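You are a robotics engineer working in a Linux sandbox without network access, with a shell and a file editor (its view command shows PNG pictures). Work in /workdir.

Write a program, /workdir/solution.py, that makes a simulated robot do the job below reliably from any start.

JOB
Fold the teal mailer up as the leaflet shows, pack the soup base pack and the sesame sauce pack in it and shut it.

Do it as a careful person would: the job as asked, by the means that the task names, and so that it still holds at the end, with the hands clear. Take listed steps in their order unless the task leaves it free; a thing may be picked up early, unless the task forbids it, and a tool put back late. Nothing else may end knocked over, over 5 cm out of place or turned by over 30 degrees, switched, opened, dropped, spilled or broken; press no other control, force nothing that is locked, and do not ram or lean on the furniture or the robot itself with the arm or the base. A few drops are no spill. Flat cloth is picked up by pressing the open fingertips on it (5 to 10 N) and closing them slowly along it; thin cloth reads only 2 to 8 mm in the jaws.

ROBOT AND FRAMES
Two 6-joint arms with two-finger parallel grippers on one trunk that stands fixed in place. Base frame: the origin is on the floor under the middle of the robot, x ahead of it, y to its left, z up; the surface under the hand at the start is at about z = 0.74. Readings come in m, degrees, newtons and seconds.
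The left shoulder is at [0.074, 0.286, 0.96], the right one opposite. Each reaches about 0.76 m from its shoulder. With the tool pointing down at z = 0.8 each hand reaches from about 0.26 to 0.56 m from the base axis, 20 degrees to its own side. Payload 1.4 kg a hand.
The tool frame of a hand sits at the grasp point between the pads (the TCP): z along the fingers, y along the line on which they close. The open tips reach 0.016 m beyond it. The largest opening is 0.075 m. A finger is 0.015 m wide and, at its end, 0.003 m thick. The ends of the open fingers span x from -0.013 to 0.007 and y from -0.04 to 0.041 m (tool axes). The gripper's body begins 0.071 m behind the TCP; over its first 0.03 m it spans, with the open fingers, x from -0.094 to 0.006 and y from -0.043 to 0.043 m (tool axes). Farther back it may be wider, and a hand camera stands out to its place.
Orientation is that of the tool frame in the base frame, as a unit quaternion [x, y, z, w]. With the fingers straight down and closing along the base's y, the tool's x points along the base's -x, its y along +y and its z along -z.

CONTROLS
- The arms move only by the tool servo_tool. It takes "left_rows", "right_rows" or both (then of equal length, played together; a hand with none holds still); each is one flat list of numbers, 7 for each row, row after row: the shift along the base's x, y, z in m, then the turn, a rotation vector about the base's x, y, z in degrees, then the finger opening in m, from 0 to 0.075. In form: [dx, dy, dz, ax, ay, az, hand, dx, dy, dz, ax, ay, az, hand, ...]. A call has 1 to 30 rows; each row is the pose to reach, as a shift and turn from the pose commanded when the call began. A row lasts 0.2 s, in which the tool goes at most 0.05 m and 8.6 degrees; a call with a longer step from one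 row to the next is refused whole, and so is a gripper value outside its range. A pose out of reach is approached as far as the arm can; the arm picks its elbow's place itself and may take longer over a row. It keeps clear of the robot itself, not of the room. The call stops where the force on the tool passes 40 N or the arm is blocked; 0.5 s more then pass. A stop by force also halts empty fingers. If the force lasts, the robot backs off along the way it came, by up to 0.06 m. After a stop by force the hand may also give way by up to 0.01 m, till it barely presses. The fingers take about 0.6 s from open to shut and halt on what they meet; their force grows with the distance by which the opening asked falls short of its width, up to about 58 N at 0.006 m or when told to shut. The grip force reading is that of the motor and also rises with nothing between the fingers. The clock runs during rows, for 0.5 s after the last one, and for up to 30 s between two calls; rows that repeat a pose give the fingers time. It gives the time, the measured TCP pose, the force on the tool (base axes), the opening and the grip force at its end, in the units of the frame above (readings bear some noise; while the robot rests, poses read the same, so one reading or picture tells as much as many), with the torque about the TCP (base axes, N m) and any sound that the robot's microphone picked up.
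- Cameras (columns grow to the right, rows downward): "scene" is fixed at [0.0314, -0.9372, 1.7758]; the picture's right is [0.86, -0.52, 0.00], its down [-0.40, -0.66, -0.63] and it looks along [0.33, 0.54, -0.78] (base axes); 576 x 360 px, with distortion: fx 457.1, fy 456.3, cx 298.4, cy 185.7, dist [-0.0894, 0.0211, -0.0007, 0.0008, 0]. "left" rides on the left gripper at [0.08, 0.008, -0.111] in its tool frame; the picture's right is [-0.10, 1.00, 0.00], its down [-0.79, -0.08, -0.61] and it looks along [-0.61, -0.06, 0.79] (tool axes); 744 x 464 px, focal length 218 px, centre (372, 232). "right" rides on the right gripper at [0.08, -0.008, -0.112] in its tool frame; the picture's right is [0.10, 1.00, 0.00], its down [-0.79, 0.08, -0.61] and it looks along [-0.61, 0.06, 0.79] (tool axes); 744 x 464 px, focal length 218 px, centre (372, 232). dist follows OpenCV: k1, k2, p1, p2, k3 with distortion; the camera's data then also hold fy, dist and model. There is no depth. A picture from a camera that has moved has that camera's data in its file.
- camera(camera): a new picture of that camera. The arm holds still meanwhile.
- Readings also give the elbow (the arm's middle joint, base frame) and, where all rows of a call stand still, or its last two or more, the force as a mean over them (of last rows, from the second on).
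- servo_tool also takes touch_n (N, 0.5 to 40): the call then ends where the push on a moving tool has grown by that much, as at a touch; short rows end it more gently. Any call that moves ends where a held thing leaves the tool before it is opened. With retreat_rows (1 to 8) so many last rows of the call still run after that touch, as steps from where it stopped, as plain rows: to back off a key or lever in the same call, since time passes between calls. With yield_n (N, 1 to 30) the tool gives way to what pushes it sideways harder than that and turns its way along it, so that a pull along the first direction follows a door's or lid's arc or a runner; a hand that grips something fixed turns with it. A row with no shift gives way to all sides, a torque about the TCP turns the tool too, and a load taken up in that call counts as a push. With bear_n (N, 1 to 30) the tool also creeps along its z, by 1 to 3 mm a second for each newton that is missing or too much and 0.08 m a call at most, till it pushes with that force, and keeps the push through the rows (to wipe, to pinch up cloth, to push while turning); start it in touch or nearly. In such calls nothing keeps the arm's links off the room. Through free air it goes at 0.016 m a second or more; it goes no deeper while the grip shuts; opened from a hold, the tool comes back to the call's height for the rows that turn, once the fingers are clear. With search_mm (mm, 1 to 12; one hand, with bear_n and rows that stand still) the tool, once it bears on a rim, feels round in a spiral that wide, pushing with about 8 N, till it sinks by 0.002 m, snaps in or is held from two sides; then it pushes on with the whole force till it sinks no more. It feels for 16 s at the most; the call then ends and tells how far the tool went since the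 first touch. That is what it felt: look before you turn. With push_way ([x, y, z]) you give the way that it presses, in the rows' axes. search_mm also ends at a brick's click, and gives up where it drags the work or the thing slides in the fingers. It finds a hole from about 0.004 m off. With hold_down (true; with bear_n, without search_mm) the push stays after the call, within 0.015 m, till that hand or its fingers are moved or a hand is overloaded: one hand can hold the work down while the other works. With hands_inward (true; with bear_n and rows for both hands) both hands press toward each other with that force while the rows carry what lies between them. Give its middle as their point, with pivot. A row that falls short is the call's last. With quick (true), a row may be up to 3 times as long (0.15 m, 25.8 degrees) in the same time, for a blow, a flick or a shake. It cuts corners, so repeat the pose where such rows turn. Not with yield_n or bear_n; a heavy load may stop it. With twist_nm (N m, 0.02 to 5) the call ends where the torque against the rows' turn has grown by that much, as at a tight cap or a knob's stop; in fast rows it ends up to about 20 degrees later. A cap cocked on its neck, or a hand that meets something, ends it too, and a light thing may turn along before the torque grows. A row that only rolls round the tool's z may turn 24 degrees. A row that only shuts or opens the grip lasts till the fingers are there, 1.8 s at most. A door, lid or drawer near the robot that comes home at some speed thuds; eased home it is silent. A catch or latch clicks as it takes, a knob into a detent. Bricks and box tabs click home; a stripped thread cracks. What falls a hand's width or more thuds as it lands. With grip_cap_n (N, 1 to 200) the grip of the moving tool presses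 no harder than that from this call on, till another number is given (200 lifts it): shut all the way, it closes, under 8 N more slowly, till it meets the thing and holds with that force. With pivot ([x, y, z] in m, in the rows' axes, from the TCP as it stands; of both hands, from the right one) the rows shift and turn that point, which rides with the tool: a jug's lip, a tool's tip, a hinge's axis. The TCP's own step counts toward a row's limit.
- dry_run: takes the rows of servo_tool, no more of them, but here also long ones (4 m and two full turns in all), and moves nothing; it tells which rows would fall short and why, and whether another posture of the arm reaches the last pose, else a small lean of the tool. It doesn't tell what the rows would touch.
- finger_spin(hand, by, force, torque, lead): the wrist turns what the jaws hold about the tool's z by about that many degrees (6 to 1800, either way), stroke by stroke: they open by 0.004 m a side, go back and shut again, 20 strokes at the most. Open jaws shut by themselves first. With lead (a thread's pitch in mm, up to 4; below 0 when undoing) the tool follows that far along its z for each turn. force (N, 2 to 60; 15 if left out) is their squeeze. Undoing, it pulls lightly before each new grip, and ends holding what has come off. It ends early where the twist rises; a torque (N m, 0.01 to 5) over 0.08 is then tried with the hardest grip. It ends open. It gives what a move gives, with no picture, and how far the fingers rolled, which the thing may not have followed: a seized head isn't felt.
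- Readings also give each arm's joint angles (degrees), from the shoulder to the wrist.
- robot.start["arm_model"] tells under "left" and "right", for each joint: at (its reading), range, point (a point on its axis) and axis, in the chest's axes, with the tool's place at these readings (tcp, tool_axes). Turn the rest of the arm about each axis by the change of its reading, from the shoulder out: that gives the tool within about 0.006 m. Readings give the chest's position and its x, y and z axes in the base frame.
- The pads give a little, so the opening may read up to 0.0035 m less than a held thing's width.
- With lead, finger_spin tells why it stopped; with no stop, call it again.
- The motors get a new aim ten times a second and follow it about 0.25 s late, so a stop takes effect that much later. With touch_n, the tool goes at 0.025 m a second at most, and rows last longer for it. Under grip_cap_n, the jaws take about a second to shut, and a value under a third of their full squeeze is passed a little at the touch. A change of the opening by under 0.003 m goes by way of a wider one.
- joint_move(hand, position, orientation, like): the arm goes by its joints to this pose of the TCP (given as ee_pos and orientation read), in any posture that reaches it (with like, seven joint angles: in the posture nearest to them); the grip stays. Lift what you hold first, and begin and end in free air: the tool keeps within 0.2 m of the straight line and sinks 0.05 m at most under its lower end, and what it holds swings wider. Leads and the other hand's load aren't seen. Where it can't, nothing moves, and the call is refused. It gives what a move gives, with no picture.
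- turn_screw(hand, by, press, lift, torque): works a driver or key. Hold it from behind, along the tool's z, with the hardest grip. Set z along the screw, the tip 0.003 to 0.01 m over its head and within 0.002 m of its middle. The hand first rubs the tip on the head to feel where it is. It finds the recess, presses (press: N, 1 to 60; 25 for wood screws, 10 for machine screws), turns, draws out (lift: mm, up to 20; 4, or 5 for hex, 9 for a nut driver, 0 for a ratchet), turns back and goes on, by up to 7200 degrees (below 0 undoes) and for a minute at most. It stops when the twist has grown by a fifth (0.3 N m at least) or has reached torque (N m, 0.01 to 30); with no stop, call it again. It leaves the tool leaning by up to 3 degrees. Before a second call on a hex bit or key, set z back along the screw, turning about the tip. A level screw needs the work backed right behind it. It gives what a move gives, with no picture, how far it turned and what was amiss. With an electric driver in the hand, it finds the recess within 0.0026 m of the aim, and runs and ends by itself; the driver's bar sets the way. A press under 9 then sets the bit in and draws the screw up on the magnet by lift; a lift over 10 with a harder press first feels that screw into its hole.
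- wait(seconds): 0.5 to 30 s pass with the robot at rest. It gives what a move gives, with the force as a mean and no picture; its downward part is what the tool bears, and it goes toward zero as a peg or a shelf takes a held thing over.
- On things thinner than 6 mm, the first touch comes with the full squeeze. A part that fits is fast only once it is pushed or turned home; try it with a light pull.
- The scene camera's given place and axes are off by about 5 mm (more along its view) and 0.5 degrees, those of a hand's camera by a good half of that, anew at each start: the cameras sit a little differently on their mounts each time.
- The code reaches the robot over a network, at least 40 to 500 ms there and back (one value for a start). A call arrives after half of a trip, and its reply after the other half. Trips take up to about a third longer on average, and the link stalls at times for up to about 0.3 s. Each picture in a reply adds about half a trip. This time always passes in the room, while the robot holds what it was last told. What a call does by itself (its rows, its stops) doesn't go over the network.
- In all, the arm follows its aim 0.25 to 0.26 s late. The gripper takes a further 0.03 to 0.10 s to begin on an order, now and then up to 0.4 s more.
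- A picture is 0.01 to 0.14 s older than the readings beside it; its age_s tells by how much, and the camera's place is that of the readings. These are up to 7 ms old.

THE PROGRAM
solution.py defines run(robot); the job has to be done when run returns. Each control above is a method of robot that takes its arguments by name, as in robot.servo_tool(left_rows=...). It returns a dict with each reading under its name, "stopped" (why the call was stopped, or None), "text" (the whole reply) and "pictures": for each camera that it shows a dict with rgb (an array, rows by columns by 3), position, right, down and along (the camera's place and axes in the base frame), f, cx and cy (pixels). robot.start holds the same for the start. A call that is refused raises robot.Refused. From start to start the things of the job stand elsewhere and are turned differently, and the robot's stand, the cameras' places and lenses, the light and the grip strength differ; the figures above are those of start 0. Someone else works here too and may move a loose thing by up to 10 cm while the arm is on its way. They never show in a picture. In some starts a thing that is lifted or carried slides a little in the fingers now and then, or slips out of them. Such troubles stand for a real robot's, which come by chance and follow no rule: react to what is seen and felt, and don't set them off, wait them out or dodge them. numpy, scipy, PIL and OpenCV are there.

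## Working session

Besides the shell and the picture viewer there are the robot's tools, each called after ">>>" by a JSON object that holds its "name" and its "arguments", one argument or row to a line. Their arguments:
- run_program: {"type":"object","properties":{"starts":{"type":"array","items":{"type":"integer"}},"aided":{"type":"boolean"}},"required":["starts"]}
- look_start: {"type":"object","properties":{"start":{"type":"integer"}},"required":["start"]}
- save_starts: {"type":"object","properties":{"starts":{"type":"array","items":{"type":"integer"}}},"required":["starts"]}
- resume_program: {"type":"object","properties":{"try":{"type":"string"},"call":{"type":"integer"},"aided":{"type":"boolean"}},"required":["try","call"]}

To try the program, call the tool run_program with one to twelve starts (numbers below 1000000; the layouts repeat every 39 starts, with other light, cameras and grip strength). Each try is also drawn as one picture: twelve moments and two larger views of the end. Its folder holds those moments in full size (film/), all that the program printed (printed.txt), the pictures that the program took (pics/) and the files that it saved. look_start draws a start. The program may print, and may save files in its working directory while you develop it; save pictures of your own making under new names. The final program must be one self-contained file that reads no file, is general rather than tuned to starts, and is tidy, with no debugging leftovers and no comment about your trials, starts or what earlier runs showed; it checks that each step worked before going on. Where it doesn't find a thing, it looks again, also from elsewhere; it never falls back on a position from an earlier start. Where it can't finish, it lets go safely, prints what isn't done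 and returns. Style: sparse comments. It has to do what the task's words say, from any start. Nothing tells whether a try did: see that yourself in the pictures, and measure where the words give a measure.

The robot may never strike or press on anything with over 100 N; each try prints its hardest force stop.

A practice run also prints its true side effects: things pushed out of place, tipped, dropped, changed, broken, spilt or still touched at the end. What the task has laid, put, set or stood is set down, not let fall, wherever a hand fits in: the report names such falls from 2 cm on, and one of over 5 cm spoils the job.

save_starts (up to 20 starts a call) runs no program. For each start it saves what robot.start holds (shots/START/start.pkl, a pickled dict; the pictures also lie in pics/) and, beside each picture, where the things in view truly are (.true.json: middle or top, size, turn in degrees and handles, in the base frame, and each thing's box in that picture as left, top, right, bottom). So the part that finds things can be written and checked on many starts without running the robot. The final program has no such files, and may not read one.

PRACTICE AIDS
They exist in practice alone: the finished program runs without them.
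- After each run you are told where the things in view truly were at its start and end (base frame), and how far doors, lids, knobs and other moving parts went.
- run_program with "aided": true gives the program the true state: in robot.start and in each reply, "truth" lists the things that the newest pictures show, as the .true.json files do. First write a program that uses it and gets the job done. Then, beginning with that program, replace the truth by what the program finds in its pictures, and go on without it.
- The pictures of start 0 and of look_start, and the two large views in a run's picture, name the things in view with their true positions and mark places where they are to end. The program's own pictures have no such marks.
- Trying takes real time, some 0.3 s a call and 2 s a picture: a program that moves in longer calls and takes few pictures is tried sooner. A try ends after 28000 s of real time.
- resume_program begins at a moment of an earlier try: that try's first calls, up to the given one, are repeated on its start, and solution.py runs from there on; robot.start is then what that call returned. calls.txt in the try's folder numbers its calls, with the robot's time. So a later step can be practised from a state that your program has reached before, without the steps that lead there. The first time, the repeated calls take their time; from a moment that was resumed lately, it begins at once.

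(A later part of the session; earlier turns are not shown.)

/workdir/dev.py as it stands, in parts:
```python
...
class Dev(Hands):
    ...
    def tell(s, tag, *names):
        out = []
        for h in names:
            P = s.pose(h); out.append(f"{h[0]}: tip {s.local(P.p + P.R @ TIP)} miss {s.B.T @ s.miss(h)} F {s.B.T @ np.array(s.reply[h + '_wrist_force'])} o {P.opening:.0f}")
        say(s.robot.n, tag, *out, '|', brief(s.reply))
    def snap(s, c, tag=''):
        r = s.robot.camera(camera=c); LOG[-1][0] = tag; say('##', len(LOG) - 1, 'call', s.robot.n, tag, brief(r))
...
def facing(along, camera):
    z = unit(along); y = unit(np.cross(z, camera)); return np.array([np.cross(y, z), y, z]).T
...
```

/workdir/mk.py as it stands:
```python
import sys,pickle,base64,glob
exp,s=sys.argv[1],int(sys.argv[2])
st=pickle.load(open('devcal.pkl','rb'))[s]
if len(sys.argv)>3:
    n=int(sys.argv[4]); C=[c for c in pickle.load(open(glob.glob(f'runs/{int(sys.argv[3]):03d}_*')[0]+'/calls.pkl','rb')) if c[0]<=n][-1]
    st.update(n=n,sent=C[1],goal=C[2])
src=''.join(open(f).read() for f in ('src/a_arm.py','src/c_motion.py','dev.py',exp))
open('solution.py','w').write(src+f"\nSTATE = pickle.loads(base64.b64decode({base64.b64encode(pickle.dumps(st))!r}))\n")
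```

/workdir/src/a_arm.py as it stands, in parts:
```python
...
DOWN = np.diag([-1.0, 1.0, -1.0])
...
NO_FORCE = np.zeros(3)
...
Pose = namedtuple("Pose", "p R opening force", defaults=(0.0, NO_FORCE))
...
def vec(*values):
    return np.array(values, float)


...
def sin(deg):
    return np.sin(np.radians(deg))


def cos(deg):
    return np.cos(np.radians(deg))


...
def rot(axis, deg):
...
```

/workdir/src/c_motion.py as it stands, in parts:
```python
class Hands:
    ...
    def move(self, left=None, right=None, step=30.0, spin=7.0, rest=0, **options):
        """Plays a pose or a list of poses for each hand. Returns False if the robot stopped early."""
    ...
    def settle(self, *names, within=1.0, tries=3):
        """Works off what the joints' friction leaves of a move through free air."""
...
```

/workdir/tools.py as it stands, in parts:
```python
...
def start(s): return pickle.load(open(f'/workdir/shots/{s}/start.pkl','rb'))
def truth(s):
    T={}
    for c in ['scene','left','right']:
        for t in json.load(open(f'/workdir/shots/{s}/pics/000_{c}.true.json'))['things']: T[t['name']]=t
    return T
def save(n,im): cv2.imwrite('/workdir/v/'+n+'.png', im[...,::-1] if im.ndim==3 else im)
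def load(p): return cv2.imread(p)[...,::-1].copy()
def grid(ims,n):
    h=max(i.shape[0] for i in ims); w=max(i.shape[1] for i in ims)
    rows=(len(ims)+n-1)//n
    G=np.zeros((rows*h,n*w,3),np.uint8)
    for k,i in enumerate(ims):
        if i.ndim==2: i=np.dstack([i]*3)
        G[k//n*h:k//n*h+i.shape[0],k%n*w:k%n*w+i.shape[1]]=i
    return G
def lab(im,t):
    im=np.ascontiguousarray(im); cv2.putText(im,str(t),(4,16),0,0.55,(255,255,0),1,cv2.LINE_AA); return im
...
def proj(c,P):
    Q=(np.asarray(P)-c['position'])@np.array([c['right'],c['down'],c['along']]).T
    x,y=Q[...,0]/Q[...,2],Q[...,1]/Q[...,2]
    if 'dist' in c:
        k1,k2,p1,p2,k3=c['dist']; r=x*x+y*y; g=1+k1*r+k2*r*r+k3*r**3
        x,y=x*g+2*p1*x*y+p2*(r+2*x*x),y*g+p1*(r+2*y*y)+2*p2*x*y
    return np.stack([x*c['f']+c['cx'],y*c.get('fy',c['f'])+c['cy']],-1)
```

```bash
cd /workdir; ./ll 0 1 2
```

```text
## 0 call 5 box=[376,-141,741],-92,0
6 push 20 r: tip [201.4 -23.7 5. ] miss [1.2 1.3 0.1] F [7.1 -1. 3.8] o 20 | box=[376,-141,741],-92,0
7 up 1 r: tip [200.7 -23.8 5. ] miss [0.5 1.2 0. ] F [6.8 0.7 2.2] o 20 | box=[376,-141,741],-92,0
8 up 3 r: tip [200.7 -23.8 5. ] miss [0.5 1.2 -2. ] F [6.2 2.3 -2.4] o 20 | box=[376,-140,741],-92,0
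9 up 6 r: tip [200.7 -23.9 5.6] miss [0.5 1.1 -4.4] F [6.2 -0.2 -1. ] o 20 | box=[376,-140,741],-92,0
10 up 12 r: tip [200.8 -24.2 11.8] miss [0.6 0.8 -4.1] F [4.5 -1.3 -0.8] o 20 | box=[376,-140,741],-92,0 riw=1 row=2 rwt=1
11 arc 20 r: tip [182.9 -28.6 25.1] miss [-13.7 -3.6 0. ] F [-0.5 -2.7 1.2] o 20 | box=[376,-140,741],-92,0 riw=1 rwt=1
12 arc 30 r: tip [177. -30.2 32.8] miss [-15.2 -5.2 -1.6] F [0.5 -0.4 0.3] o 20 | box=[376,-140,741],-92,0 riw=1 rwt=1
13 arc 40 r: tip [171.3 -28.3 39.9] miss [-15.1 -3.3 -2.9] F [0.7 1.2 -1.1] o 20 | box=[376,-140,741],-92,0 riw=1 rwt=1
14 arc 50 r: tip [166.2 -27.5 46.9] miss [-12.9 -2.5 -3.3] F [0.3 -0.4 -0.6] o 20 | box=[376,-140,741],-92,0 riw=1 rwt=1
15 arc 60 r: tip [161.4 -26.6 50. ] miss [-9.3 -1.6 -6. ] F [0.9 0.4 -0.4] o 20 | box=[376,-140,741],-92,0 riw=1 rwt=1
## 1 call 16 arc box=[376,-140,741],-92,0 riw=1 rwt=1
17 out r: tip [221.3 -26.5 58.6] miss [-2.9 -1.5 -0.3] F [-1.5 -0.7 -0.4] o 20 | box=[376,-140,741],-92,0 riw=1 rwt=1
18 wait r: tip [221.2 -26.5 58.7] miss [-3. -1.5 -0.3] F [-0.8 -1.6 1.1] o 20 | box=[376,-140,741],-92,0 riw=1 rwt=1
## 2 call 19 rel box=[376,-140,741],-92,0 riw=1 rwt=1
```

```bash
cd /workdir; cat > e4.py <<'E'
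def main(b):
    at=b.at
    RL=facing((0.45,0.35,-0.82),(-1,-0.8,0))
    b.move(right=at((225,-25,50),facing((0,0,-1),(0,-1,0)),30,-1))
    b.move(left=[at((-40,-25,60),RL),at((-40,-25,8),RL),at((-40,-25,5),RL,force=(0,0,-14))])
    t=3;o=40
    RR=facing((-sin(t),0,-cos(t)),(0,-1,0))
    A=lambda x,z,*f: at((x,-25,z),RR,o,-1,f or NO_FORCE)
    b.move(right=[A(225,40),A(218,7)]); b.settle('right')
    b.snap('right')
    b.move(right=[A(216,1,0,0,-1.5),A(211,1,-2,0,-2),A(211,1,-9,0,-3)],step=3,rest=2); b.tell(f'push {t}','right')
    arc=lambda a:A(152+59*cos(a),1+59*sin(a),-9*cos(a)-2*sin(a),0,-9*sin(a)+min(a/10,2)*cos(a))
    for a in (20,40,60):
        b.move(right=[arc(a-15),arc(a-10),arc(a-5),arc(a)],step=6); b.tell(f'arc {a}','right')
    b.snap('right','arc')
    b.move(right=A(235,55)); b.tell('out','right')
    b.reply=b.robot.wait(seconds=10); b.tell('wait','right')
    b.snap('right','rel')
E
python3 mk.py e4.py 38
```

```text
(no output)
```

>>> {"name": "run_program", "arguments": {
  "starts": [38],
  "aided": true
}}

```text
start 38: the program ran to its end; ended at 30 s after 13 calls; force stops 0; side effects: kit box is still touched; picture: runs/013_start38/film.png
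truly, at the start (base frame, m): teal mailer middle [0.376, -0.141, 0.741], turned -92.0 degrees; soup base pack middle [0.367, 0.159, 0.748], turned 19.0 degrees; teal mailer inside top [0.38, -0.141, 0.743], turned -92.0 degrees; sesame sauce pack middle [0.517, 0.159, 0.748], turned 48.0 degrees; teal mailer right front ear middle [0.292, -0.245, 0.741], turned to -0.0 degrees (shut 90.0, open 0.0); teal mailer right outer wall middle [0.371, -0.259, 0.741], turned to -0.0 degrees (shut 90.0, open 0.0); teal mailer front wall middle [0.295, -0.137, 0.741], turned to 0.0 degrees (shut 90.0, open 0.0); teal mailer right wall top middle [0.37, -0.291, 0.741], turned to -0.0 degrees (shut 90.0, open 0.0); teal mailer right inner wall middle [0.368, -0.323, 0.741], turned to -0.0 degrees (shut 90.0, open 0.0); teal mailer right back ear middle [0.451, -0.251, 0.741], turned to 0.0 degrees (shut 90.0, open 0.0); teal mailer back wall middle [0.457, -0.144, 0.741], turned to -0.0 degrees (shut 90.0, open 0.0); teal mailer left front ear middle [0.301, -0.03, 0.741], turned to -0.0 degrees (shut 90.0, open 0.0); teal mailer left outer wall middle [0.381, -0.023, 0.741], turned to -0.0 degrees (shut 90.0, open 0.0); teal mailer right lid wing middle [0.532, -0.246, 0.741], turned to 0.0 degrees (shut 90.0, open 0.0); teal mailer left back ear middle [0.46, -0.036, 0.741], turned to 0.0 degrees (shut 90.0, open 0.0); teal mailer lid middle [0.536, -0.147, 0.741], turned to -0.0 degrees (shut 90.0, open 0.0)
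truly, at the end (base frame, m): teal mailer middle [0.376, -0.14, 0.741], turned -92.0 degrees; soup base pack middle [0.367, 0.159, 0.748], turned 19.0 degrees; teal mailer inside top [0.38, -0.14, 0.743], turned -92.0 degrees; sesame sauce pack middle [0.517, 0.159, 0.748], turned 48.0 degrees; teal mailer front wall middle [0.295, -0.137, 0.742], turned to 0.0 degrees (shut 90.0, open 0.0); teal mailer right inner wall middle [0.368, -0.322, 0.749], turned to 15.5 degrees (shut 90.0, open 0.0); teal mailer left front ear middle [0.301, -0.03, 0.742], turned to 0.0 degrees (shut 90.0, open 0.0); teal mailer left outer wall middle [0.381, -0.022, 0.742], turned to 0.0 degrees (shut 90.0, open 0.0); teal mailer right wall top middle [0.37, -0.291, 0.742], turned to -0.6 degrees (shut 90.0, open 0.0); teal mailer left wall top middle [0.382, 0.011, 0.742], turned to -0.0 degrees (shut 90.0, open 0.0); teal mailer right outer wall middle [0.371, -0.258, 0.742], turned to 0.2 degrees (shut 90.0, open 0.0); teal mailer back wall middle [0.457, -0.143, 0.742], turned to -0.0 degrees (shut 90.0, open 0.0); teal mailer left back ear middle [0.46, -0.036, 0.741], turned to 0.0 degrees (shut 90.0, open 0.0); teal mailer right front ear middle [0.292, -0.244, 0.742], turned to 0.0 degrees (shut 90.0, open 0.0); teal mailer left inner wall middle [0.383, 0.043, 0.742], turned to -0.0 degrees (shut 90.0, open 0.0); teal mailer right back ear middle [0.451, -0.251, 0.742], turned to -0.0 degrees (shut 90.0, open 0.0)
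truly, parts that move: teal mailer right front ear turns from 90 (shut) to 0 (open) degrees: -0 at the start, -0 to -0 on the way, 0 at the end; teal mailer right outer wall turns from 90 (shut) to 0 (open) degrees: -0 at the start, -0.1 to 0.2 on the way, 0.2 at the end; teal mailer front wall turns from 90 (shut) to 0 (open) degrees: 0 at the start, 0 to 0 on the way, 0 at the end; teal mailer right wall top turns from 90 (shut) to 0 (open) degrees: -0 at the start, -0.6 to 14.7 on the way, -0.6 at the end; teal mailer right inner wall turns from 90 (shut) to 0 (open) degrees: -0 at the start, -0 to 39.9 on the way, 15.5 at the end; teal mailer right back ear turns from 90 (shut) to 0 (open) degrees: 0 at the start, 0 to 0 on the way, -0 at the end; teal mailer back wall turns from 90 (shut) to 0 (open) degrees: -0 at the start, -0 to -0 on the way, -0 at the end; teal mailer left front ear turns from 90 (shut) to 0 (open) degrees: -0 at the start, -0 to -0 on the way, 0 at the end
```

```bash
cd /workdir; ./ll 0 1 2
```

```text
## 0 call 5 box=[376,-141,741],-92,0
6 push 3 r: tip [191. -24.5 2.2] miss [1.5 0.5 0. ] F [9.9 0.6 2.5] o 41 | box=[376,-141,741],-92,0
7 arc 20 r: tip [189. -24.9 19.5] miss [3. 0.1 -2.8] F [9. -0.1 0.8] o 41 | box=[376,-140,741],-92,0 riw=8 rwt=8
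8 arc 40 r: tip [180.1 -23.6 37.6] miss [4.4 1.4 -2.4] F [8.2 0.9 2.7] o 41 | box=[376,-140,741],-92,0 riw=21 rwt=15
9 arc 60 r: tip [169.1 -24.6 47.3] miss [9.1 0.4 -5.9] F [8. 0.4 5.7] o 41 | box=[376,-140,741],-92,0 riw=40 rwt=11
## 1 call 10 arc box=[376,-140,741],-92,0 riw=40 rwt=11
11 out r: tip [212. -26.3 52.9] miss [-1.5 -1.3 -3.3] F [-0.3 0.2 -1.6] o 40 | box=[376,-140,741],-92,0 riw=16
12 wait r: tip [212.1 -25.2 53.1] miss [-1.4 -0.2 -3.1] F [-0.6 0.4 -0.4] o 40 | box=[376,-140,741],-92,0 riw=16
## 2 call 13 rel box=[376,-140,741],-92,0 riw=16
```

```bash
cd /workdir; cat > e4.py <<'E'
def main(b):
    at=b.at
    def A(x,z,t,*f): return at((x,-15,z),facing((-sin(t),0,-cos(t)),(0,-1,0)),0,0,f or NO_FORCE)
    b.move(right=[A(225,30,45),A(220,6,45)]); b.settle('right')
    b.move(right=[A(195,6,45)],step=6); b.tell('under','right')
    arc=lambda a:A(149+35*cos(a)+5*sin(a),1.5+35*sin(a)-5*cos(a),45)
    for a in (60,90,120,150):
        b.move(right=[arc(x) for x in range(30,a+1,15)],step=8,rest=1); b.tell(f'arc {a}','right')
        if a==150: b.snap('right')
        b.move(right=[arc(x) for x in range(a,14,-15)],step=15,rest=1); b.tell(f'back','right')
    b.snap('right','rel')
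E
python3 mk.py e4.py 38 13 12
```

```text
(no output)
```

>>> {"name": "resume_program", "arguments": {
  "try": "runs/013_start38",
  "call": 12,
  "aided": true
}}

```text
start 38: the program ran to its end; ended at 56 s after 13 calls; force stops 0; side effects: kit box is still touched; picture: runs/014_start38/film.png
truly, at the start (base frame, m): teal mailer middle [0.376, -0.141, 0.741], turned -92.0 degrees; soup base pack middle [0.367, 0.159, 0.748], turned 19.0 degrees; teal mailer inside top [0.38, -0.141, 0.743], turned -92.0 degrees; sesame sauce pack middle [0.517, 0.159, 0.748], turned 48.0 degrees; teal mailer right front ear middle [0.292, -0.245, 0.741], turned to -0.0 degrees (shut 90.0, open 0.0); teal mailer right outer wall middle [0.371, -0.259, 0.741], turned to -0.0 degrees (shut 90.0, open 0.0); teal mailer front wall middle [0.295, -0.137, 0.741], turned to 0.0 degrees (shut 90.0, open 0.0); teal mailer right wall top middle [0.37, -0.291, 0.741], turned to -0.0 degrees (shut 90.0, open 0.0); teal mailer right inner wall middle [0.368, -0.323, 0.741], turned to -0.0 degrees (shut 90.0, open 0.0); teal mailer right back ear middle [0.451, -0.251, 0.741], turned to 0.0 degrees (shut 90.0, open 0.0); teal mailer back wall middle [0.457, -0.144, 0.741], turned to -0.0 degrees (shut 90.0, open 0.0); teal mailer left front ear middle [0.301, -0.03, 0.741], turned to -0.0 degrees (shut 90.0, open 0.0); teal mailer left outer wall middle [0.381, -0.023, 0.741], turned to -0.0 degrees (shut 90.0, open 0.0); teal mailer right lid wing middle [0.532, -0.246, 0.741], turned to 0.0 degrees (shut 90.0, open 0.0); teal mailer left back ear middle [0.46, -0.036, 0.741], turned to 0.0 degrees (shut 90.0, open 0.0); teal mailer lid middle [0.536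, -0.147, 0.741], turned to -0.0 degrees (shut 90.0, open 0.0)
truly, at the end (base frame, m): teal mailer middle [0.376, -0.139, 0.741], turned -92.0 degrees; soup base pack middle [0.367, 0.159, 0.748], turned 19.0 degrees; teal mailer inside top [0.38, -0.139, 0.743], turned -92.0 degrees; sesame sauce pack middle [0.517, 0.159, 0.748], turned 48.0 degrees; teal mailer right inner wall middle [0.37, -0.315, 0.772], turned to 17.2 degrees (shut 90.0, open 0.0); teal mailer right wall top middle [0.371, -0.288, 0.756], turned to 1.3 degrees (shut 90.0, open 0.0); teal mailer front wall middle [0.296, -0.136, 0.742], turned to 0.1 degrees (shut 90.0, open 0.0); teal mailer left front ear middle [0.301, -0.028, 0.742], turned to 0.0 degrees (shut 90.0, open 0.0); teal mailer left outer wall middle [0.381, -0.021, 0.742], turned to 0.1 degrees (shut 90.0, open 0.0); teal mailer right outer wall middle [0.372, -0.256, 0.748], turned to 13.6 degrees (shut 90.0, open 0.0); teal mailer left wall top middle [0.382, 0.012, 0.742], turned to -0.0 degrees (shut 90.0, open 0.0); teal mailer right front ear middle [0.293, -0.243, 0.742], turned to 0.0 degrees (shut 90.0, open 0.0); teal mailer back wall middle [0.457, -0.141, 0.742], turned to -0.0 degrees (shut 90.0, open 0.0); teal mailer left back ear middle [0.46, -0.034, 0.742], turned to 0.0 degrees (shut 90.0, open 0.0); teal mailer right back ear middle [0.452, -0.249, 0.742], turned to -0.0 degrees (shut 90.0, open 0.0); teal mailer left inner wall middle [0.383, 0.044, 0.742], turned to -0.0 degrees (shut 90.0, open 0.0)
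truly, parts that move: teal mailer right front ear turns from 90 (shut) to 0 (open) degrees: -0 at the start, -0 to -0 on the way, 0 at the end; teal mailer right outer wall turns from 90 (shut) to 0 (open) degrees: -0 at the start, -0.1 to 33.4 on the way, 13.6 at the end; teal mailer front wall turns from 90 (shut) to 0 (open) degrees: 0 at the start, 0 to 0.1 on the way, 0.1 at the end; teal mailer right wall top turns from 90 (shut) to 0 (open) degrees: -0 at the start, -0.6 to 14.7 on the way, 1.3 at the end; teal mailer right inner wall turns from 90 (shut) to 0 (open) degrees: -0 at the start, -0 to 39.9 on the way, 17.2 at the end; teal mailer right back ear turns from 90 (shut) to 0 (open) degrees: 0 at the start, 0 to 0 on the way, -0 at the end; teal mailer back wall turns from 90 (shut) to 0 (open) degrees: -0 at the start, -0 to -0 on the way, -0 at the end; teal mailer left front ear turns from 90 (shut) to 0 (open) degrees: -0 at the start, -0 to -0 on the way, 0 at the end
```

```bash
cd /workdir; ./ll 0 1
```

```text
15 under r: tip [199. -13.6 3.2] miss [4. 1.4 -2.8] F [2.2 1.3 -0.9] o 0 | box=[376,-140,741],-92,0 riw=18 rwt=2
16 arc 60 r: tip [177.1 -13.4 25.9] miss [6.3 1.6 -3.4] F [2.7 1.2 -1.2] o 0 | box=[376,-140,741],-92,0 riw=31 row=8 rwt=8
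17 back r: tip [186.3 -12.8 5. ] miss [2.2 2.2 -0.7] F [-0.6 -0.4 0.9] o 0 | box=[376,-140,741],-92,0 riw=24 row=4 rwt=5
18 arc 90 r: tip [160.9 -14.3 33.1] miss [6.9 0.7 -3.4] F [2.7 -0.1 0. ] o 0 | box=[376,-140,741],-92,0 riw=35 row=14 rwt=12
19 back r: tip [185.5 -13.7 6.2] miss [1.4 1.3 0.5] F [2.3 4. -0.1] o 0 | box=[376,-140,741],-92,0 riw=24 row=4 rwt=5
20 arc 120 r: tip [148.6 -10.5 30.1] miss [12.7 4.5 -4.2] F [3.7 0.6 0.6] o 0 | box=[376,-140,741],-92,0 riw=30 row=24 rwt=9
21 back r: tip [184.8 -13.9 7.1] miss [0.7 1.1 1.4] F [-2. -1.1 0.6] o 0 | box=[376,-140,741],-92,0 riw=19 row=10 rwt=2
22 arc 150 r: tip [130.3 -10.8 20.8] miss [9.1 4.2 -2.5] F [2.8 0.2 1.3] o 0 | box=[376,-139,741],-92,0 riw=27 row=33 rwt=7
## 0 call 23 box=[376,-139,741],-92,0 riw=27 row=33 rwt=7
24 back r: tip [183.8 -14.5 6.8] miss [-0.3 0.5 1.1] F [-0.7 -0.5 0. ] o 0 | box=[376,-139,741],-92,0 riw=17 row=14 rwt=1
## 1 call 25 rel box=[376,-139,741],-92,0 riw=17 row=14 rwt=1
```

View /workdir/v/a.png

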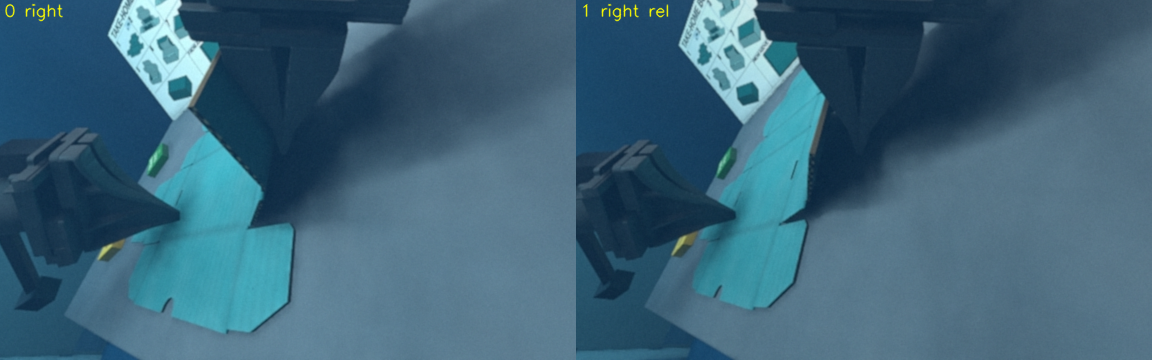

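```bash
cd /workdir; cat > e4.py <<'E'
def main(b):
    at=b.at; b.snap('right')
    def A(x,z,t,*f): return at((x,-15,z),facing((-sin(t),0,-cos(t)),(0,-1,0)),0,0,f or NO_FORCE)
    arc=lambda a:A(88.5+45*cos(a)+4*sin(a),1.5+45*sin(a)-4*cos(a),55,-2*sin(a),0,2*cos(a))
    b.move(right=[A(150,25,55)],step=10)
    for a in (60,90,110,130):
        b.move(right=[arc(x) for x in list(range(45,a,15))+[a]],step=8,rest=1); b.tell(f'arc {a}','right')
        if a==130: b.snap('right')
        b.move(right=[arc(x) for x in range(a,59,-15)]+[A(190,25,55)],step=15,rest=1); b.tell(f'back','right')
    b.reply=b.robot.wait(seconds=30); b.tell('wait','right')
    b.snap('right','rel')
E
python3 mk.py e4.py 38 14 24
```

```text
(no output)
```

>>> {"name": "resume_program", "arguments": {
  "try": "runs/014_start38",
  "call": 24,
  "aided": true
}}

```text
start 38: the program ran to its end; ended at 114 s after 13 calls; force stops 0; side effects: kit box is still touched; picture: runs/015_start38/film.png
truly, at the start (base frame, m): teal mailer middle [0.376, -0.141, 0.741], turned -92.0 degrees; soup base pack middle [0.367, 0.159, 0.748], turned 19.0 degrees; teal mailer inside top [0.38, -0.141, 0.743], turned -92.0 degrees; sesame sauce pack middle [0.517, 0.159, 0.748], turned 48.0 degrees; teal mailer right front ear middle [0.292, -0.245, 0.741], turned to -0.0 degrees (shut 90.0, open 0.0); teal mailer right outer wall middle [0.371, -0.259, 0.741], turned to -0.0 degrees (shut 90.0, open 0.0); teal mailer front wall middle [0.295, -0.137, 0.741], turned to 0.0 degrees (shut 90.0, open 0.0); teal mailer right wall top middle [0.37, -0.291, 0.741], turned to -0.0 degrees (shut 90.0, open 0.0); teal mailer right inner wall middle [0.368, -0.323, 0.741], turned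 to -0.0 degrees (shut 90.0, open 0.0); teal mailer right back ear middle [0.451, -0.251, 0.741], turned to 0.0 degrees (shut 90.0, open 0.0); teal mailer back wall middle [0.457, -0.144, 0.741], turned to -0.0 degrees (shut 90.0, open 0.0); teal mailer left front ear middle [0.301, -0.03, 0.741], turned to -0.0 degrees (shut 90.0, open 0.0); teal mailer left outer wall middle [0.381, -0.023, 0.741], turned to -0.0 degrees (shut 90.0, open 0.0); teal mailer right lid wing middle [0.532, -0.246, 0.741], turned to 0.0 degrees (shut 90.0, open 0.0); teal mailer left back ear middle [0.46, -0.036, 0.741], turned to 0.0 degrees (shut 90.0, open 0.0); teal mailer lid middle [0.536, -0.147, 0.741], turned to -0.0 degrees (shut 90.0, open 0.0)
truly, at the end (base frame, m): teal mailer middle [0.376, -0.138, 0.741], turned -92.0 degrees; soup base pack middle [0.367, 0.159, 0.748], turned 19.0 degrees; sesame sauce pack middle [0.517, 0.159, 0.748], turned 48.0 degrees; teal mailer front wall middle [0.296, -0.135, 0.742], turned to 0.1 degrees (shut 90.0, open 0.0); teal mailer left front ear middle [0.301, -0.028, 0.742], turned to 0.0 degrees (shut 90.0, open 0.0); teal mailer left outer wall middle [0.381, -0.02, 0.742], turned to 0.1 degrees (shut 90.0, open 0.0); teal mailer right wall top middle [0.372, -0.256, 0.797], turned to 0.9 degrees (shut 90.0, open 0.0); teal mailer right inner wall middle [0.372, -0.263, 0.828], turned to 16.5 degrees (shut 90.0, open 0.0); teal mailer right outer wall middle [0.373, -0.24, 0.768], turned to 61.8 degrees (shut 90.0, open 0.0); teal mailer left wall top middle [0.382, 0.013, 0.742], turned to -0.0 degrees (shut 90.0, open 0.0); teal mailer right front ear middle [0.293, -0.242, 0.742], turned to 0.0 degrees (shut 90.0, open 0.0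); teal mailer back wall middle [0.458, -0.141, 0.742], turned to -0.0 degrees (shut 90.0, open 0.0); teal mailer left back ear middle [0.46, -0.033, 0.741], turned to 0.0 degrees (shut 90.0, open 0.0); teal mailer left inner wall middle [0.383, 0.045, 0.742], turned to -0.0 degrees (shut 90.0, open 0.0); teal mailer right back ear middle [0.452, -0.248, 0.742], turned to -0.0 degrees (shut 90.0, open 0.0); teal mailer left lid wing middle [0.541, -0.045, 0.742], turned to 0.0 degrees (shut 90.0, open 0.0)
truly, parts that move: teal mailer right front ear turns from 90 (shut) to 0 (open) degrees: -0 at the start, -0 to -0 on the way, 0 at the end; teal mailer right outer wall turns from 90 (shut) to 0 (open) degrees: -0 at the start, -0 to 123.2 on the way, 61.8 at the end; teal mailer front wall turns from 90 (shut) to 0 (open) degrees: 0 at the start, 0 to 0.1 on the way, 0.1 at the end; teal mailer right wall top turns from 90 (shut) to 0 (open) degrees: -0 at the start, -0.6 to 11.5 on the way, 0.9 at the end; teal mailer right inner wall turns from 90 (shut) to 0 (open) degrees: -0 at the start, -0 to 35.3 on the way, 16.5 at the end; teal mailer right back ear turns from 90 (shut) to 0 (open) degrees: 0 at the start, 0 to 0 on the way, -0 at the end; teal mailer back wall turns from 90 (shut) to 0 (open) degrees: -0 at the start, -0 to -0 on the way, -0 at the end; teal mailer left front ear turns from 90 (shut) to 0 (open) degrees: -0 at the start, -0 to -0 on the way, 0 at the end
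```

```bash
cd /workdir; ./ll 1 2
```

```text
## 0 call 25 box=[376,-139,741],-92,0 riw=17 row=14 rwt=1
27 arc 60 r: tip [115.1 -15.9 37.9] miss [0.7 -0.9 -0.5] F [2.6 0.6 -0.5] o 0 | box=[376,-138,741],-92,0 riw=16 row=54 rwt=1
28 back r: tip [189.2 -13.2 26.9] miss [-0.8 1.8 1.9] F [-1.2 -0.7 0.2] o 0 | box=[376,-138,741],-92,0 riw=16 row=24 rwt=1
29 arc 90 r: tip [93.6 -16.6 44. ] miss [1.1 -1.6 -2.5] F [2.6 -0.2 -0.5] o 0 | box=[376,-138,741],-92,0 riw=17 row=81 rwt=1
30 back r: tip [187.8 -14.3 25.7] miss [-2.2 0.7 0.7] F [-0.9 -0.9 1.1] o 0 | box=[376,-138,741],-92,0 riw=17 row=38 rwt=1
31 arc 110 r: tip [76.2 -16.3 44.3] miss [-0.7 -1.3 -0.8] F [1.4 1.2 -0.9] o 0 | box=[376,-138,741],-92,0 riw=16 row=103 rwt=1
32 back r: tip [190.4 -13.5 25.8] miss [0.4 1.5 0.8] F [-1.5 -0.9 0.9] o 0 | box=[376,-138,741],-92,0 riw=16 row=50 rwt=1
33 arc 130 r: tip [61.3 -16.3 39.5] miss [-1.4 -1.3 1. ] F [1.6 0.1 0.7] o 0 | box=[376,-138,741],-92,0 riw=16 row=123 rwt=1
## 1 call 34 box=[376,-138,741],-92,0 riw=16 row=123 rwt=1
35 back r: tip [188.6 -13.4 27.6] miss [-1.4 1.6 2.6] F [-0.8 -0.2 1.7] o 0 | box=[376,-138,741],-92,0 riw=16 row=62 rwt=1
36 wait r: tip [189.3 -13.2 27.2] miss [-0.7 1.8 2.2] F [-0.5 -0.8 0.3] o 0 | box=[376,-138,741],-92,0 riw=16 row=62 rwt=1
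## 2 call 37 rel box=[376,-138,741],-92,0 riw=16 row=62 rwt=1
```

```bash
cd /workdir; cat > e4.py <<'E'
def main(b):
    at=b.at; b.snap('right')
    RL=facing((0.45,0.35,-0.82),(-1,-0.8,0))
    b.move(left=[at((-40,-25,20),RL),at((-70,-25,20),RL),at((-70,-25,8),RL),at((-70,-25,5),RL,force=(0,0,-10))])
    def A(x,z,t,*f): return at((x,-15,z),facing((-sin(t),0,-cos(t)),(0,-1,0)),0,0,f or NO_FORCE)
    arc=lambda a,f=2:A(88.5+45*cos(a)+4*sin(a),1.5+45*sin(a)-4*cos(a),min(55,180-a+10),-f*sin(a),0,f*cos(a))
    b.move(right=[A(150,25,55)],step=10)
    for a,f,w in ((130,2,30),(150,3,0),(170,4,0),(178,10,0)):
        b.move(right=[arc(x) for x in list(range(45,a,15))]+[arc(a,f)],step=8,rest=1); b.tell(f'arc {a}','right')
        if w: b.reply=b.robot.wait(seconds=w);b.reply=b.robot.wait(seconds=w); b.tell('held','right')
        if a==178: b.snap('right')
        b.move(right=[arc(x) for x in range(a,59,-15)]+[A(150,25,55)],step=15,rest=1); b.tell(f'back','right')
    b.reply=b.robot.wait(seconds=30); b.tell('wait','right')
    b.snap('right','rel')
E
python3 mk.py e4.py 38 15 35
```

```text
(no output)
```

>>> {"name": "resume_program", "arguments": {
  "try": "runs/015_start38",
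  "call": 35,
  "aided": true
}}

```text
start 38: the program ran to its end; ended at 216 s after 16 calls; force stops 0; side effects: kit box is still touched; picture: runs/016_start38/film.png
truly, at the start (base frame, m): teal mailer middle [0.376, -0.141, 0.741], turned -92.0 degrees; soup base pack middle [0.367, 0.159, 0.748], turned 19.0 degrees; teal mailer inside top [0.38, -0.141, 0.743], turned -92.0 degrees; sesame sauce pack middle [0.517, 0.159, 0.748], turned 48.0 degrees; teal mailer right front ear middle [0.292, -0.245, 0.741], turned to -0.0 degrees (shut 90.0, open 0.0); teal mailer right outer wall middle [0.371, -0.259, 0.741], turned to -0.0 degrees (shut 90.0, open 0.0); teal mailer front wall middle [0.295, -0.137, 0.741], turned to 0.0 degrees (shut 90.0, open 0.0); teal mailer right wall top middle [0.37, -0.291, 0.741], turned to -0.0 degrees (shut 90.0, open 0.0); teal mailer right inner wall middle [0.368, -0.323, 0.741], turned to -0.0 degrees (shut 90.0, open 0.0); teal mailer right back ear middle [0.451, -0.251, 0.741], turned to 0.0 degrees (shut 90.0, open 0.0); teal mailer back wall middle [0.457, -0.144, 0.741], turned to -0.0 degrees (shut 90.0, open 0.0); teal mailer left front ear middle [0.301, -0.03, 0.741], turned to -0.0 degrees (shut 90.0, open 0.0); teal mailer left outer wall middle [0.381, -0.023, 0.741], turned to -0.0 degrees (shut 90.0, open 0.0); teal mailer right lid wing middle [0.532, -0.246, 0.741], turned to 0.0 degrees (shut 90.0, open 0.0); teal mailer left back ear middle [0.46, -0.036, 0.741], turned to 0.0 degrees (shut 90.0, open 0.0); teal mailer lid middle [0.536, -0.147, 0.741], turned to -0.0 degrees (shut 90.0, open 0.0)
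truly, at the end (base frame, m): teal mailer middle [0.376, -0.138, 0.741], turned -92.0 degrees; soup base pack middle [0.367, 0.159, 0.748], turned 19.0 degrees; sesame sauce pack middle [0.517, 0.159, 0.748], turned 48.0 degrees; teal mailer left outer wall middle [0.381, -0.02, 0.742], turned to 0.1 degrees (shut 90.0, open 0.0); teal mailer left front ear middle [0.301, -0.027, 0.742], turned to 0.0 degrees (shut 90.0, open 0.0); teal mailer right outer wall middle [0.373, -0.229, 0.771], turned to 83.6 degrees (shut 90.0, open 0.0); teal mailer right wall top middle [0.373, -0.233, 0.804], turned to 0.8 degrees (shut 90.0, open 0.0); teal mailer left wall top middle [0.382, 0.013, 0.742], turned to -0.0 degrees (shut 90.0, open 0.0); teal mailer front wall middle [0.296, -0.135, 0.742], turned to 0.0 degrees (shut 90.0, open 0.0); teal mailer right front ear middle [0.293, -0.242, 0.742], turned to 0.0 degrees (shut 90.0, open 0.0); teal mailer right inner wall middle [0.373, -0.228, 0.835], turned to 16.4 degrees (shut 90.0, open 0.0); teal mailer left inner wall middle [0.383, 0.045, 0.742], turned to -0.0 degrees (shut 90.0, open 0.0); teal mailer right back ear middle [0.452, -0.248, 0.742], turned to 0.0 degrees (shut 90.0, open 0.0); teal mailer left back ear middle [0.46, -0.033, 0.741], turned to 0.0 degrees (shut 90.0, open 0.0); teal mailer back wall middle [0.458, -0.14, 0.742], turned to -0.0 degrees (shut 90.0, open 0.0); teal mailer right lid wing middle [0.533, -0.242, 0.742], turned to 0.0 degrees (shut 90.0, open 0.0)
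truly, parts that move: teal mailer right front ear turns from 90 (shut) to 0 (open) degrees: -0 at the start, -0 to -0 on the way, 0 at the end; teal mailer right outer wall turns from 90 (shut) to 0 (open) degrees: -0 at the start, -0 to 142.1 on the way, 83.6 at the end; teal mailer front wall turns from 90 (shut) to 0 (open) degrees: 0 at the start, 0 to 0.1 on the way, 0 at the end; teal mailer right wall top turns from 90 (shut) to 0 (open) degrees: -0 at the start, -0 to 6.4 on the way, 0.8 at the end; teal mailer right inner wall turns from 90 (shut) to 0 (open) degrees: -0 at the start, -0 to 27.8 on the way, 16.4 at the end; teal mailer right back ear turns from 90 (shut) to 0 (open) degrees: 0 at the start, 0 to 0 on the way, 0 at the end; teal mailer back wall turns from 90 (shut) to 0 (open) degrees: -0 at the start, -0 to -0 on the way, -0 at the end; teal mailer left front ear turns from 90 (shut) to 0 (open) degrees: -0 at the start, -0 to -0 on the way, 0 at the end
```

```bash
cd /workdir; ./ll 1 2
```

```text
## 0 call 36 box=[376,-138,741],-92,0 riw=16 row=62 rwt=1
39 arc 130 r: tip [62.3 -16.2 39.1] miss [-0.4 -1.2 0.6] F [1.2 0.1 1. ] o 0 | box=[376,-138,741],-92,0 riw=16 row=122 rwt=1
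41 held r: tip [61.6 -15.7 39.1] miss [-1. -0.7 0.5] F [1.6 -0. -0.1] o 0 | box=[376,-138,741],-92,0 riw=16 row=123 rwt=1
42 back r: tip [149.6 -15.2 26.2] miss [-0.4 -0.2 1.2] F [-0.1 2.5 -2.4] o 0 | box=[376,-138,741],-92,0 riw=16 row=72 rwt=1
43 arc 150 r: tip [51.5 -15.6 30.8] miss [0. -0.6 3.4] F [3.1 -0.1 4.9] o 0 | box=[376,-138,741],-92,0 riw=16 row=140 rwt=1
44 back r: tip [147.9 -14.9 24.8] miss [-2.1 0.1 -0.2] F [-0.3 -0.4 -0.2] o 0 | box=[376,-138,741],-92,0 riw=16 row=77 rwt=1
45 arc 170 r: tip [50.9 -15.5 29.5] miss [6. -0.5 16.3] F [6.2 -0.8 15.5] o 0 | box=[376,-138,741],-92,0 riw=16 row=142 rwt=1
46 back r: tip [148.5 -12.6 26.6] miss [-1.5 2.4 1.6] F [-0.9 -1.1 1. ] o 0 | box=[376,-138,741],-92,0 riw=16 row=82 rwt=1
47 arc 178 r: tip [51.6 -15.2 29.1] miss [7.9 -0.2 22. ] F [5.3 -2.2 22.5] o 0 | box=[376,-138,741],-92,0 riw=16 row=142 rwt=1
## 1 call 48 box=[376,-138,741],-92,0 riw=16 row=142 rwt=1
49 back r: tip [149.4 -13.2 27. ] miss [-0.6 1.8 2. ] F [-1.5 -0.8 0.8] o 0 | box=[376,-138,741],-92,0 riw=16 row=84 rwt=1
50 wait r: tip [149.6 -13.1 26.4] miss [-0.4 1.9 1.4] F [-1.3 -0.5 0.8] o 0 | box=[376,-138,741],-92,0 riw=16 row=84 rwt=1
## 2 call 51 rel box=[376,-138,741],-92,0 riw=16 row=84 rwt=1
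```

```bash
cd /workdir; cat > m8.py <<'E'
from tools import *
ims=[]
for s in range(39):
    S=start(s); c=S['pictures']['scene']; T=truth(s)
    X,Y=np.meshgrid(np.arange(0.95,0.0,-0.005),np.arange(0.5,-0.75,-0.005),indexing='ij')
    uv=proj(c,np.stack([X,Y,0*X+0.74],-1)).astype(np.float32)
    im=cv2.remap(c['rgb'],uv[...,0],uv[...,1],cv2.INTER_LINEAR)
    im=(255*(im/max(np.percentile(im,99),1)).clip(0,1)**0.8).astype(np.uint8)
    P=lambda x,y:(int((0.5-y)/0.005),int((0.95-x)/0.005))
    for y in (0.3,-0.3): cv2.circle(im,P(0.06,y),3,(255,0,0),-1)
    cv2.drawMarker(im,P(0.38,0),(255,0,255),0,8)
    ims.append(lab(im,s))
save('a',grid(ims,7))
print(' '.join(f"{s}:({truth(s)['teal mailer']['centre'][0]*1000:.0f},{truth(s)['teal mailer']['centre'][1]*1000:.0f},{truth(s)['teal mailer']['yaw']:.0f})" for s in range(39) if 'teal mailer' in truth(s)))
E
python3 m8.py
```

```text
0:(447,-212,158) 1:(388,-179,-76) 2:(336,-36,-92) 3:(537,-151,57) 4:(370,-132,-44) 5:(420,-143,-68) 6:(313,-185,-74) 7:(382,-154,-61) 8:(345,-4,-82) 9:(400,-104,-22) 10:(392,-190,-85) 11:(357,-139,179) 12:(468,-219,-74) 13:(366,-113,-151) 14:(342,-126,-67) 15:(532,-122,142) 16:(427,-272,-100) 17:(346,-146,-32) 18:(424,-147,-123) 19:(492,-311,-108) 20:(456,-192,-11) 21:(430,-100,-101) 22:(383,-143,-102) 23:(373,-156,-100) 24:(378,-252,-103) 25:(310,-168,-66) 26:(329,-124,-90) 27:(444,-275,-93) 28:(388,-143,-84) 29:(414,-173,-129) 30:(445,-256,170) 31:(449,-82,-135) 32:(376,-65,-99) 33:(262,-98,-123) 34:(446,-88,-175) 35:(288,-15,-105) 36:(369,-209,-101) 37:(362,-130,-91) 38:(376,-141,-92)
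```

View /workdir/v/a.png

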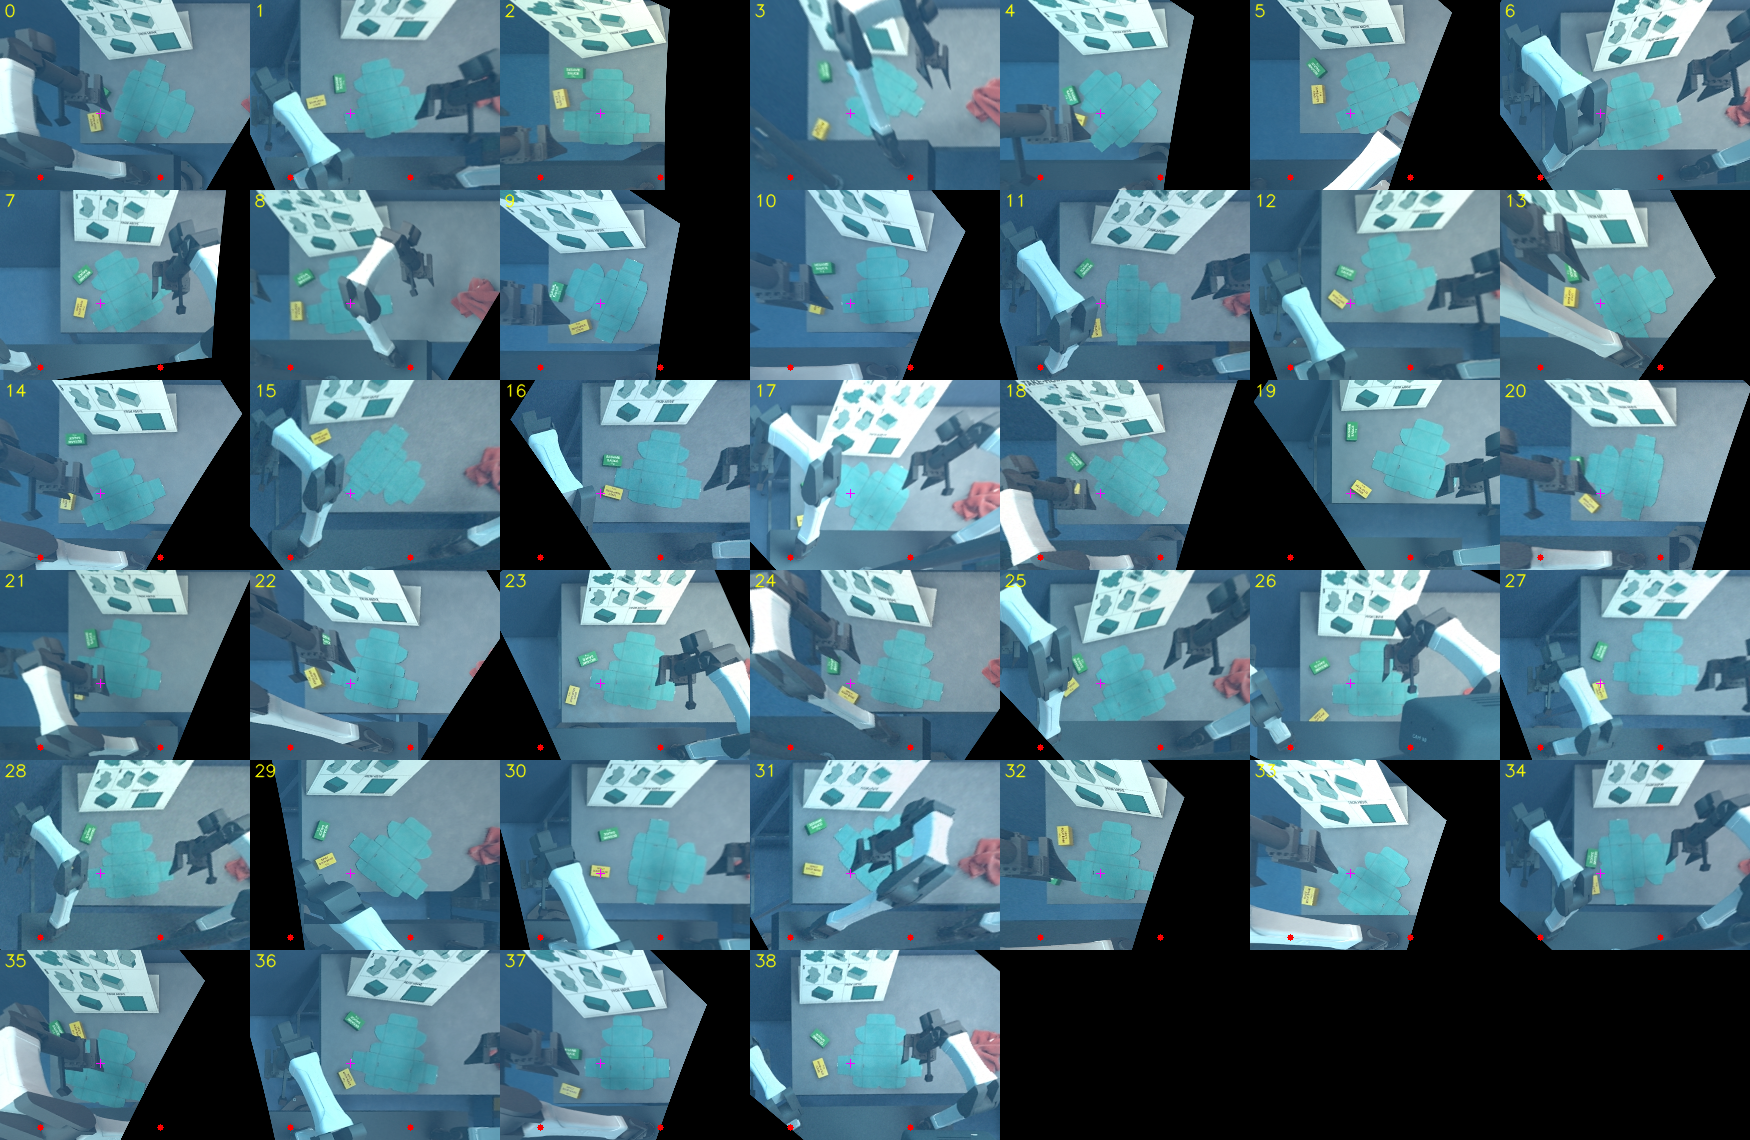

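```bash
cd /workdir; sed -n '/^def main/,/^STATE/p' runs/010_start38/solution.py | grep -v ^STATE | head -14; cut -c1-170 runs/010_start38/log.txt | sed 's/  */ /g; s/\[ /[/g' | head -6; python3 - <<'E'
from tools import *
import glob
f=sorted(glob.glob('runs/016_start38/film/*'))
im=load(f[-1]); print(im.shape); save('a',im)
E
```

```text
def main(b):
    at=b.at
    RD=facing((0,0,-1),(0,-1,0))
    b.move(right=[at((0,30,40),RD,75),at((0,30,5),RD,75),at((0,30,3),RD,75,0,(0,0,-4))]); b.snap('right')
    b.move(right=at((0,100,3),RD,75,0,(0,0,-4)),step=8,rest=2); b.tell('drag','right')
    P=b.pose('right'); b.move(right=[P._replace(force=NO_FORCE),P._replace(p=P.p+vec(0,0,40),force=NO_FORCE)]); b.tell('dragged','right')
    b.retruth()
    RL=facing((0.5,0.3,-0.75),(-1,-0.5,0))
    RR=facing((0,sin(15),-cos(15)),(1,0,0))
    b.move(right=at((50,-120,50),RR,30,-1))
    b.move(left=[at((-70,30,60),RL),at((-70,30,8),RL),at((-70,30,5),RL,force=(0,0,-10))])
    A=lambda y,z,*f,o=20: at((45,y,z),RR,o,-1,f or NO_FORCE)
    b.move(right=[A(-118,7)]); b.settle('right'); b.snap('right')
    b.move(right=[A(-116,1,0,0,-1.5),A(-111,1,0,2,-2),A(-111,1,0,5,-2),A(-111,1,0,5,0)],step=3,rest=2); b.tell(f'push','right')
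## 0 call 2 box=[376,-141,741],-92,0
3 drag r: tip [-1.1 88.5 3.4] miss [-1.1 -11.5 0.4] F [0.3 -3.9 4. ] o 75 | box=[411,-139,742],-94,0
4 dragged r: tip [-2.4 88.2 41.1] miss [-1.3 -0.3 -2.3] F [2.3 -7. -0.3] o 75 | box=[411,-139,742],-94,0
box [410.8 -138.8 0. ] -93.9
## 1 call 9 box=[411,-139,741],-94,0
10 push r: tip [29.7 -95.4 9.5] miss [-15.3 26.7 11.4] F [1.4 -1.9 2.4] o 20 | box=[411,-139,741],-94,0
(400, 640, 3)
```

View /workdir/runs/016_start38/film.png

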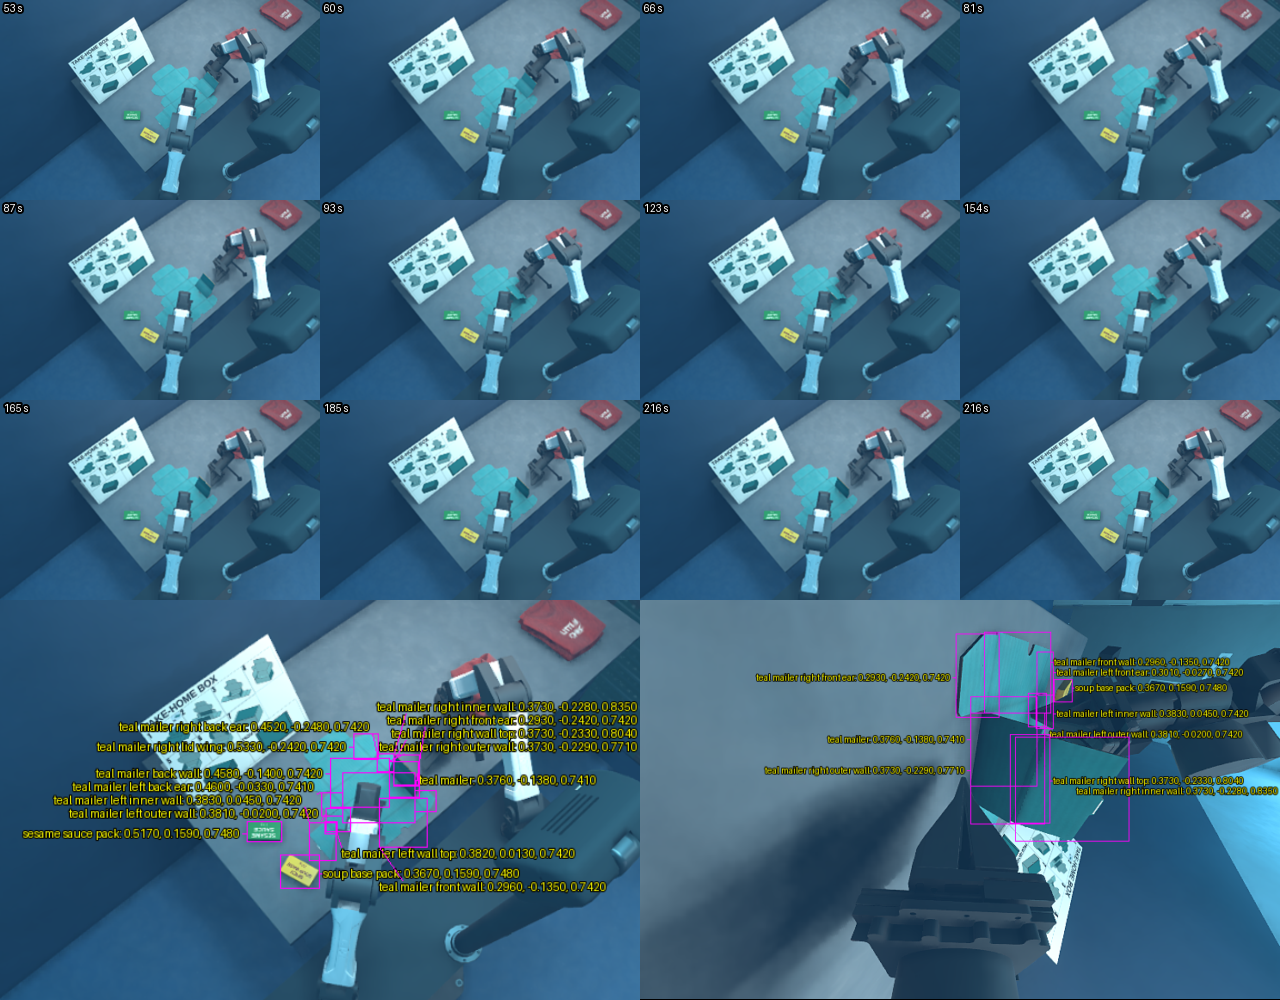

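```bash
cd /workdir; cat > e4.py <<'E'
def main(b):
    RL=facing((0.25,-0.97,0.45),(0,0,1))
    b.move(left=Pose(vec(380,120,170),facing((0.5,-0.6,-0.4),(0,0,1)),75),right=Pose(vec(400,-170,100),DOWN,75))
    b.move(left=Pose(vec(380,40,170),facing((0.35,-0.93,0.1),(0,0,1)),75))
    for a,o in ((0,75),(90,75),(90,0),(-80,0)):
        b.move(right=Pose(vec(400,-170,60),rot('z',a)@DOWN,o),rest=4); b.snap('left')
E
python3 mk.py e4.py 38
```

```text
(no output)
```

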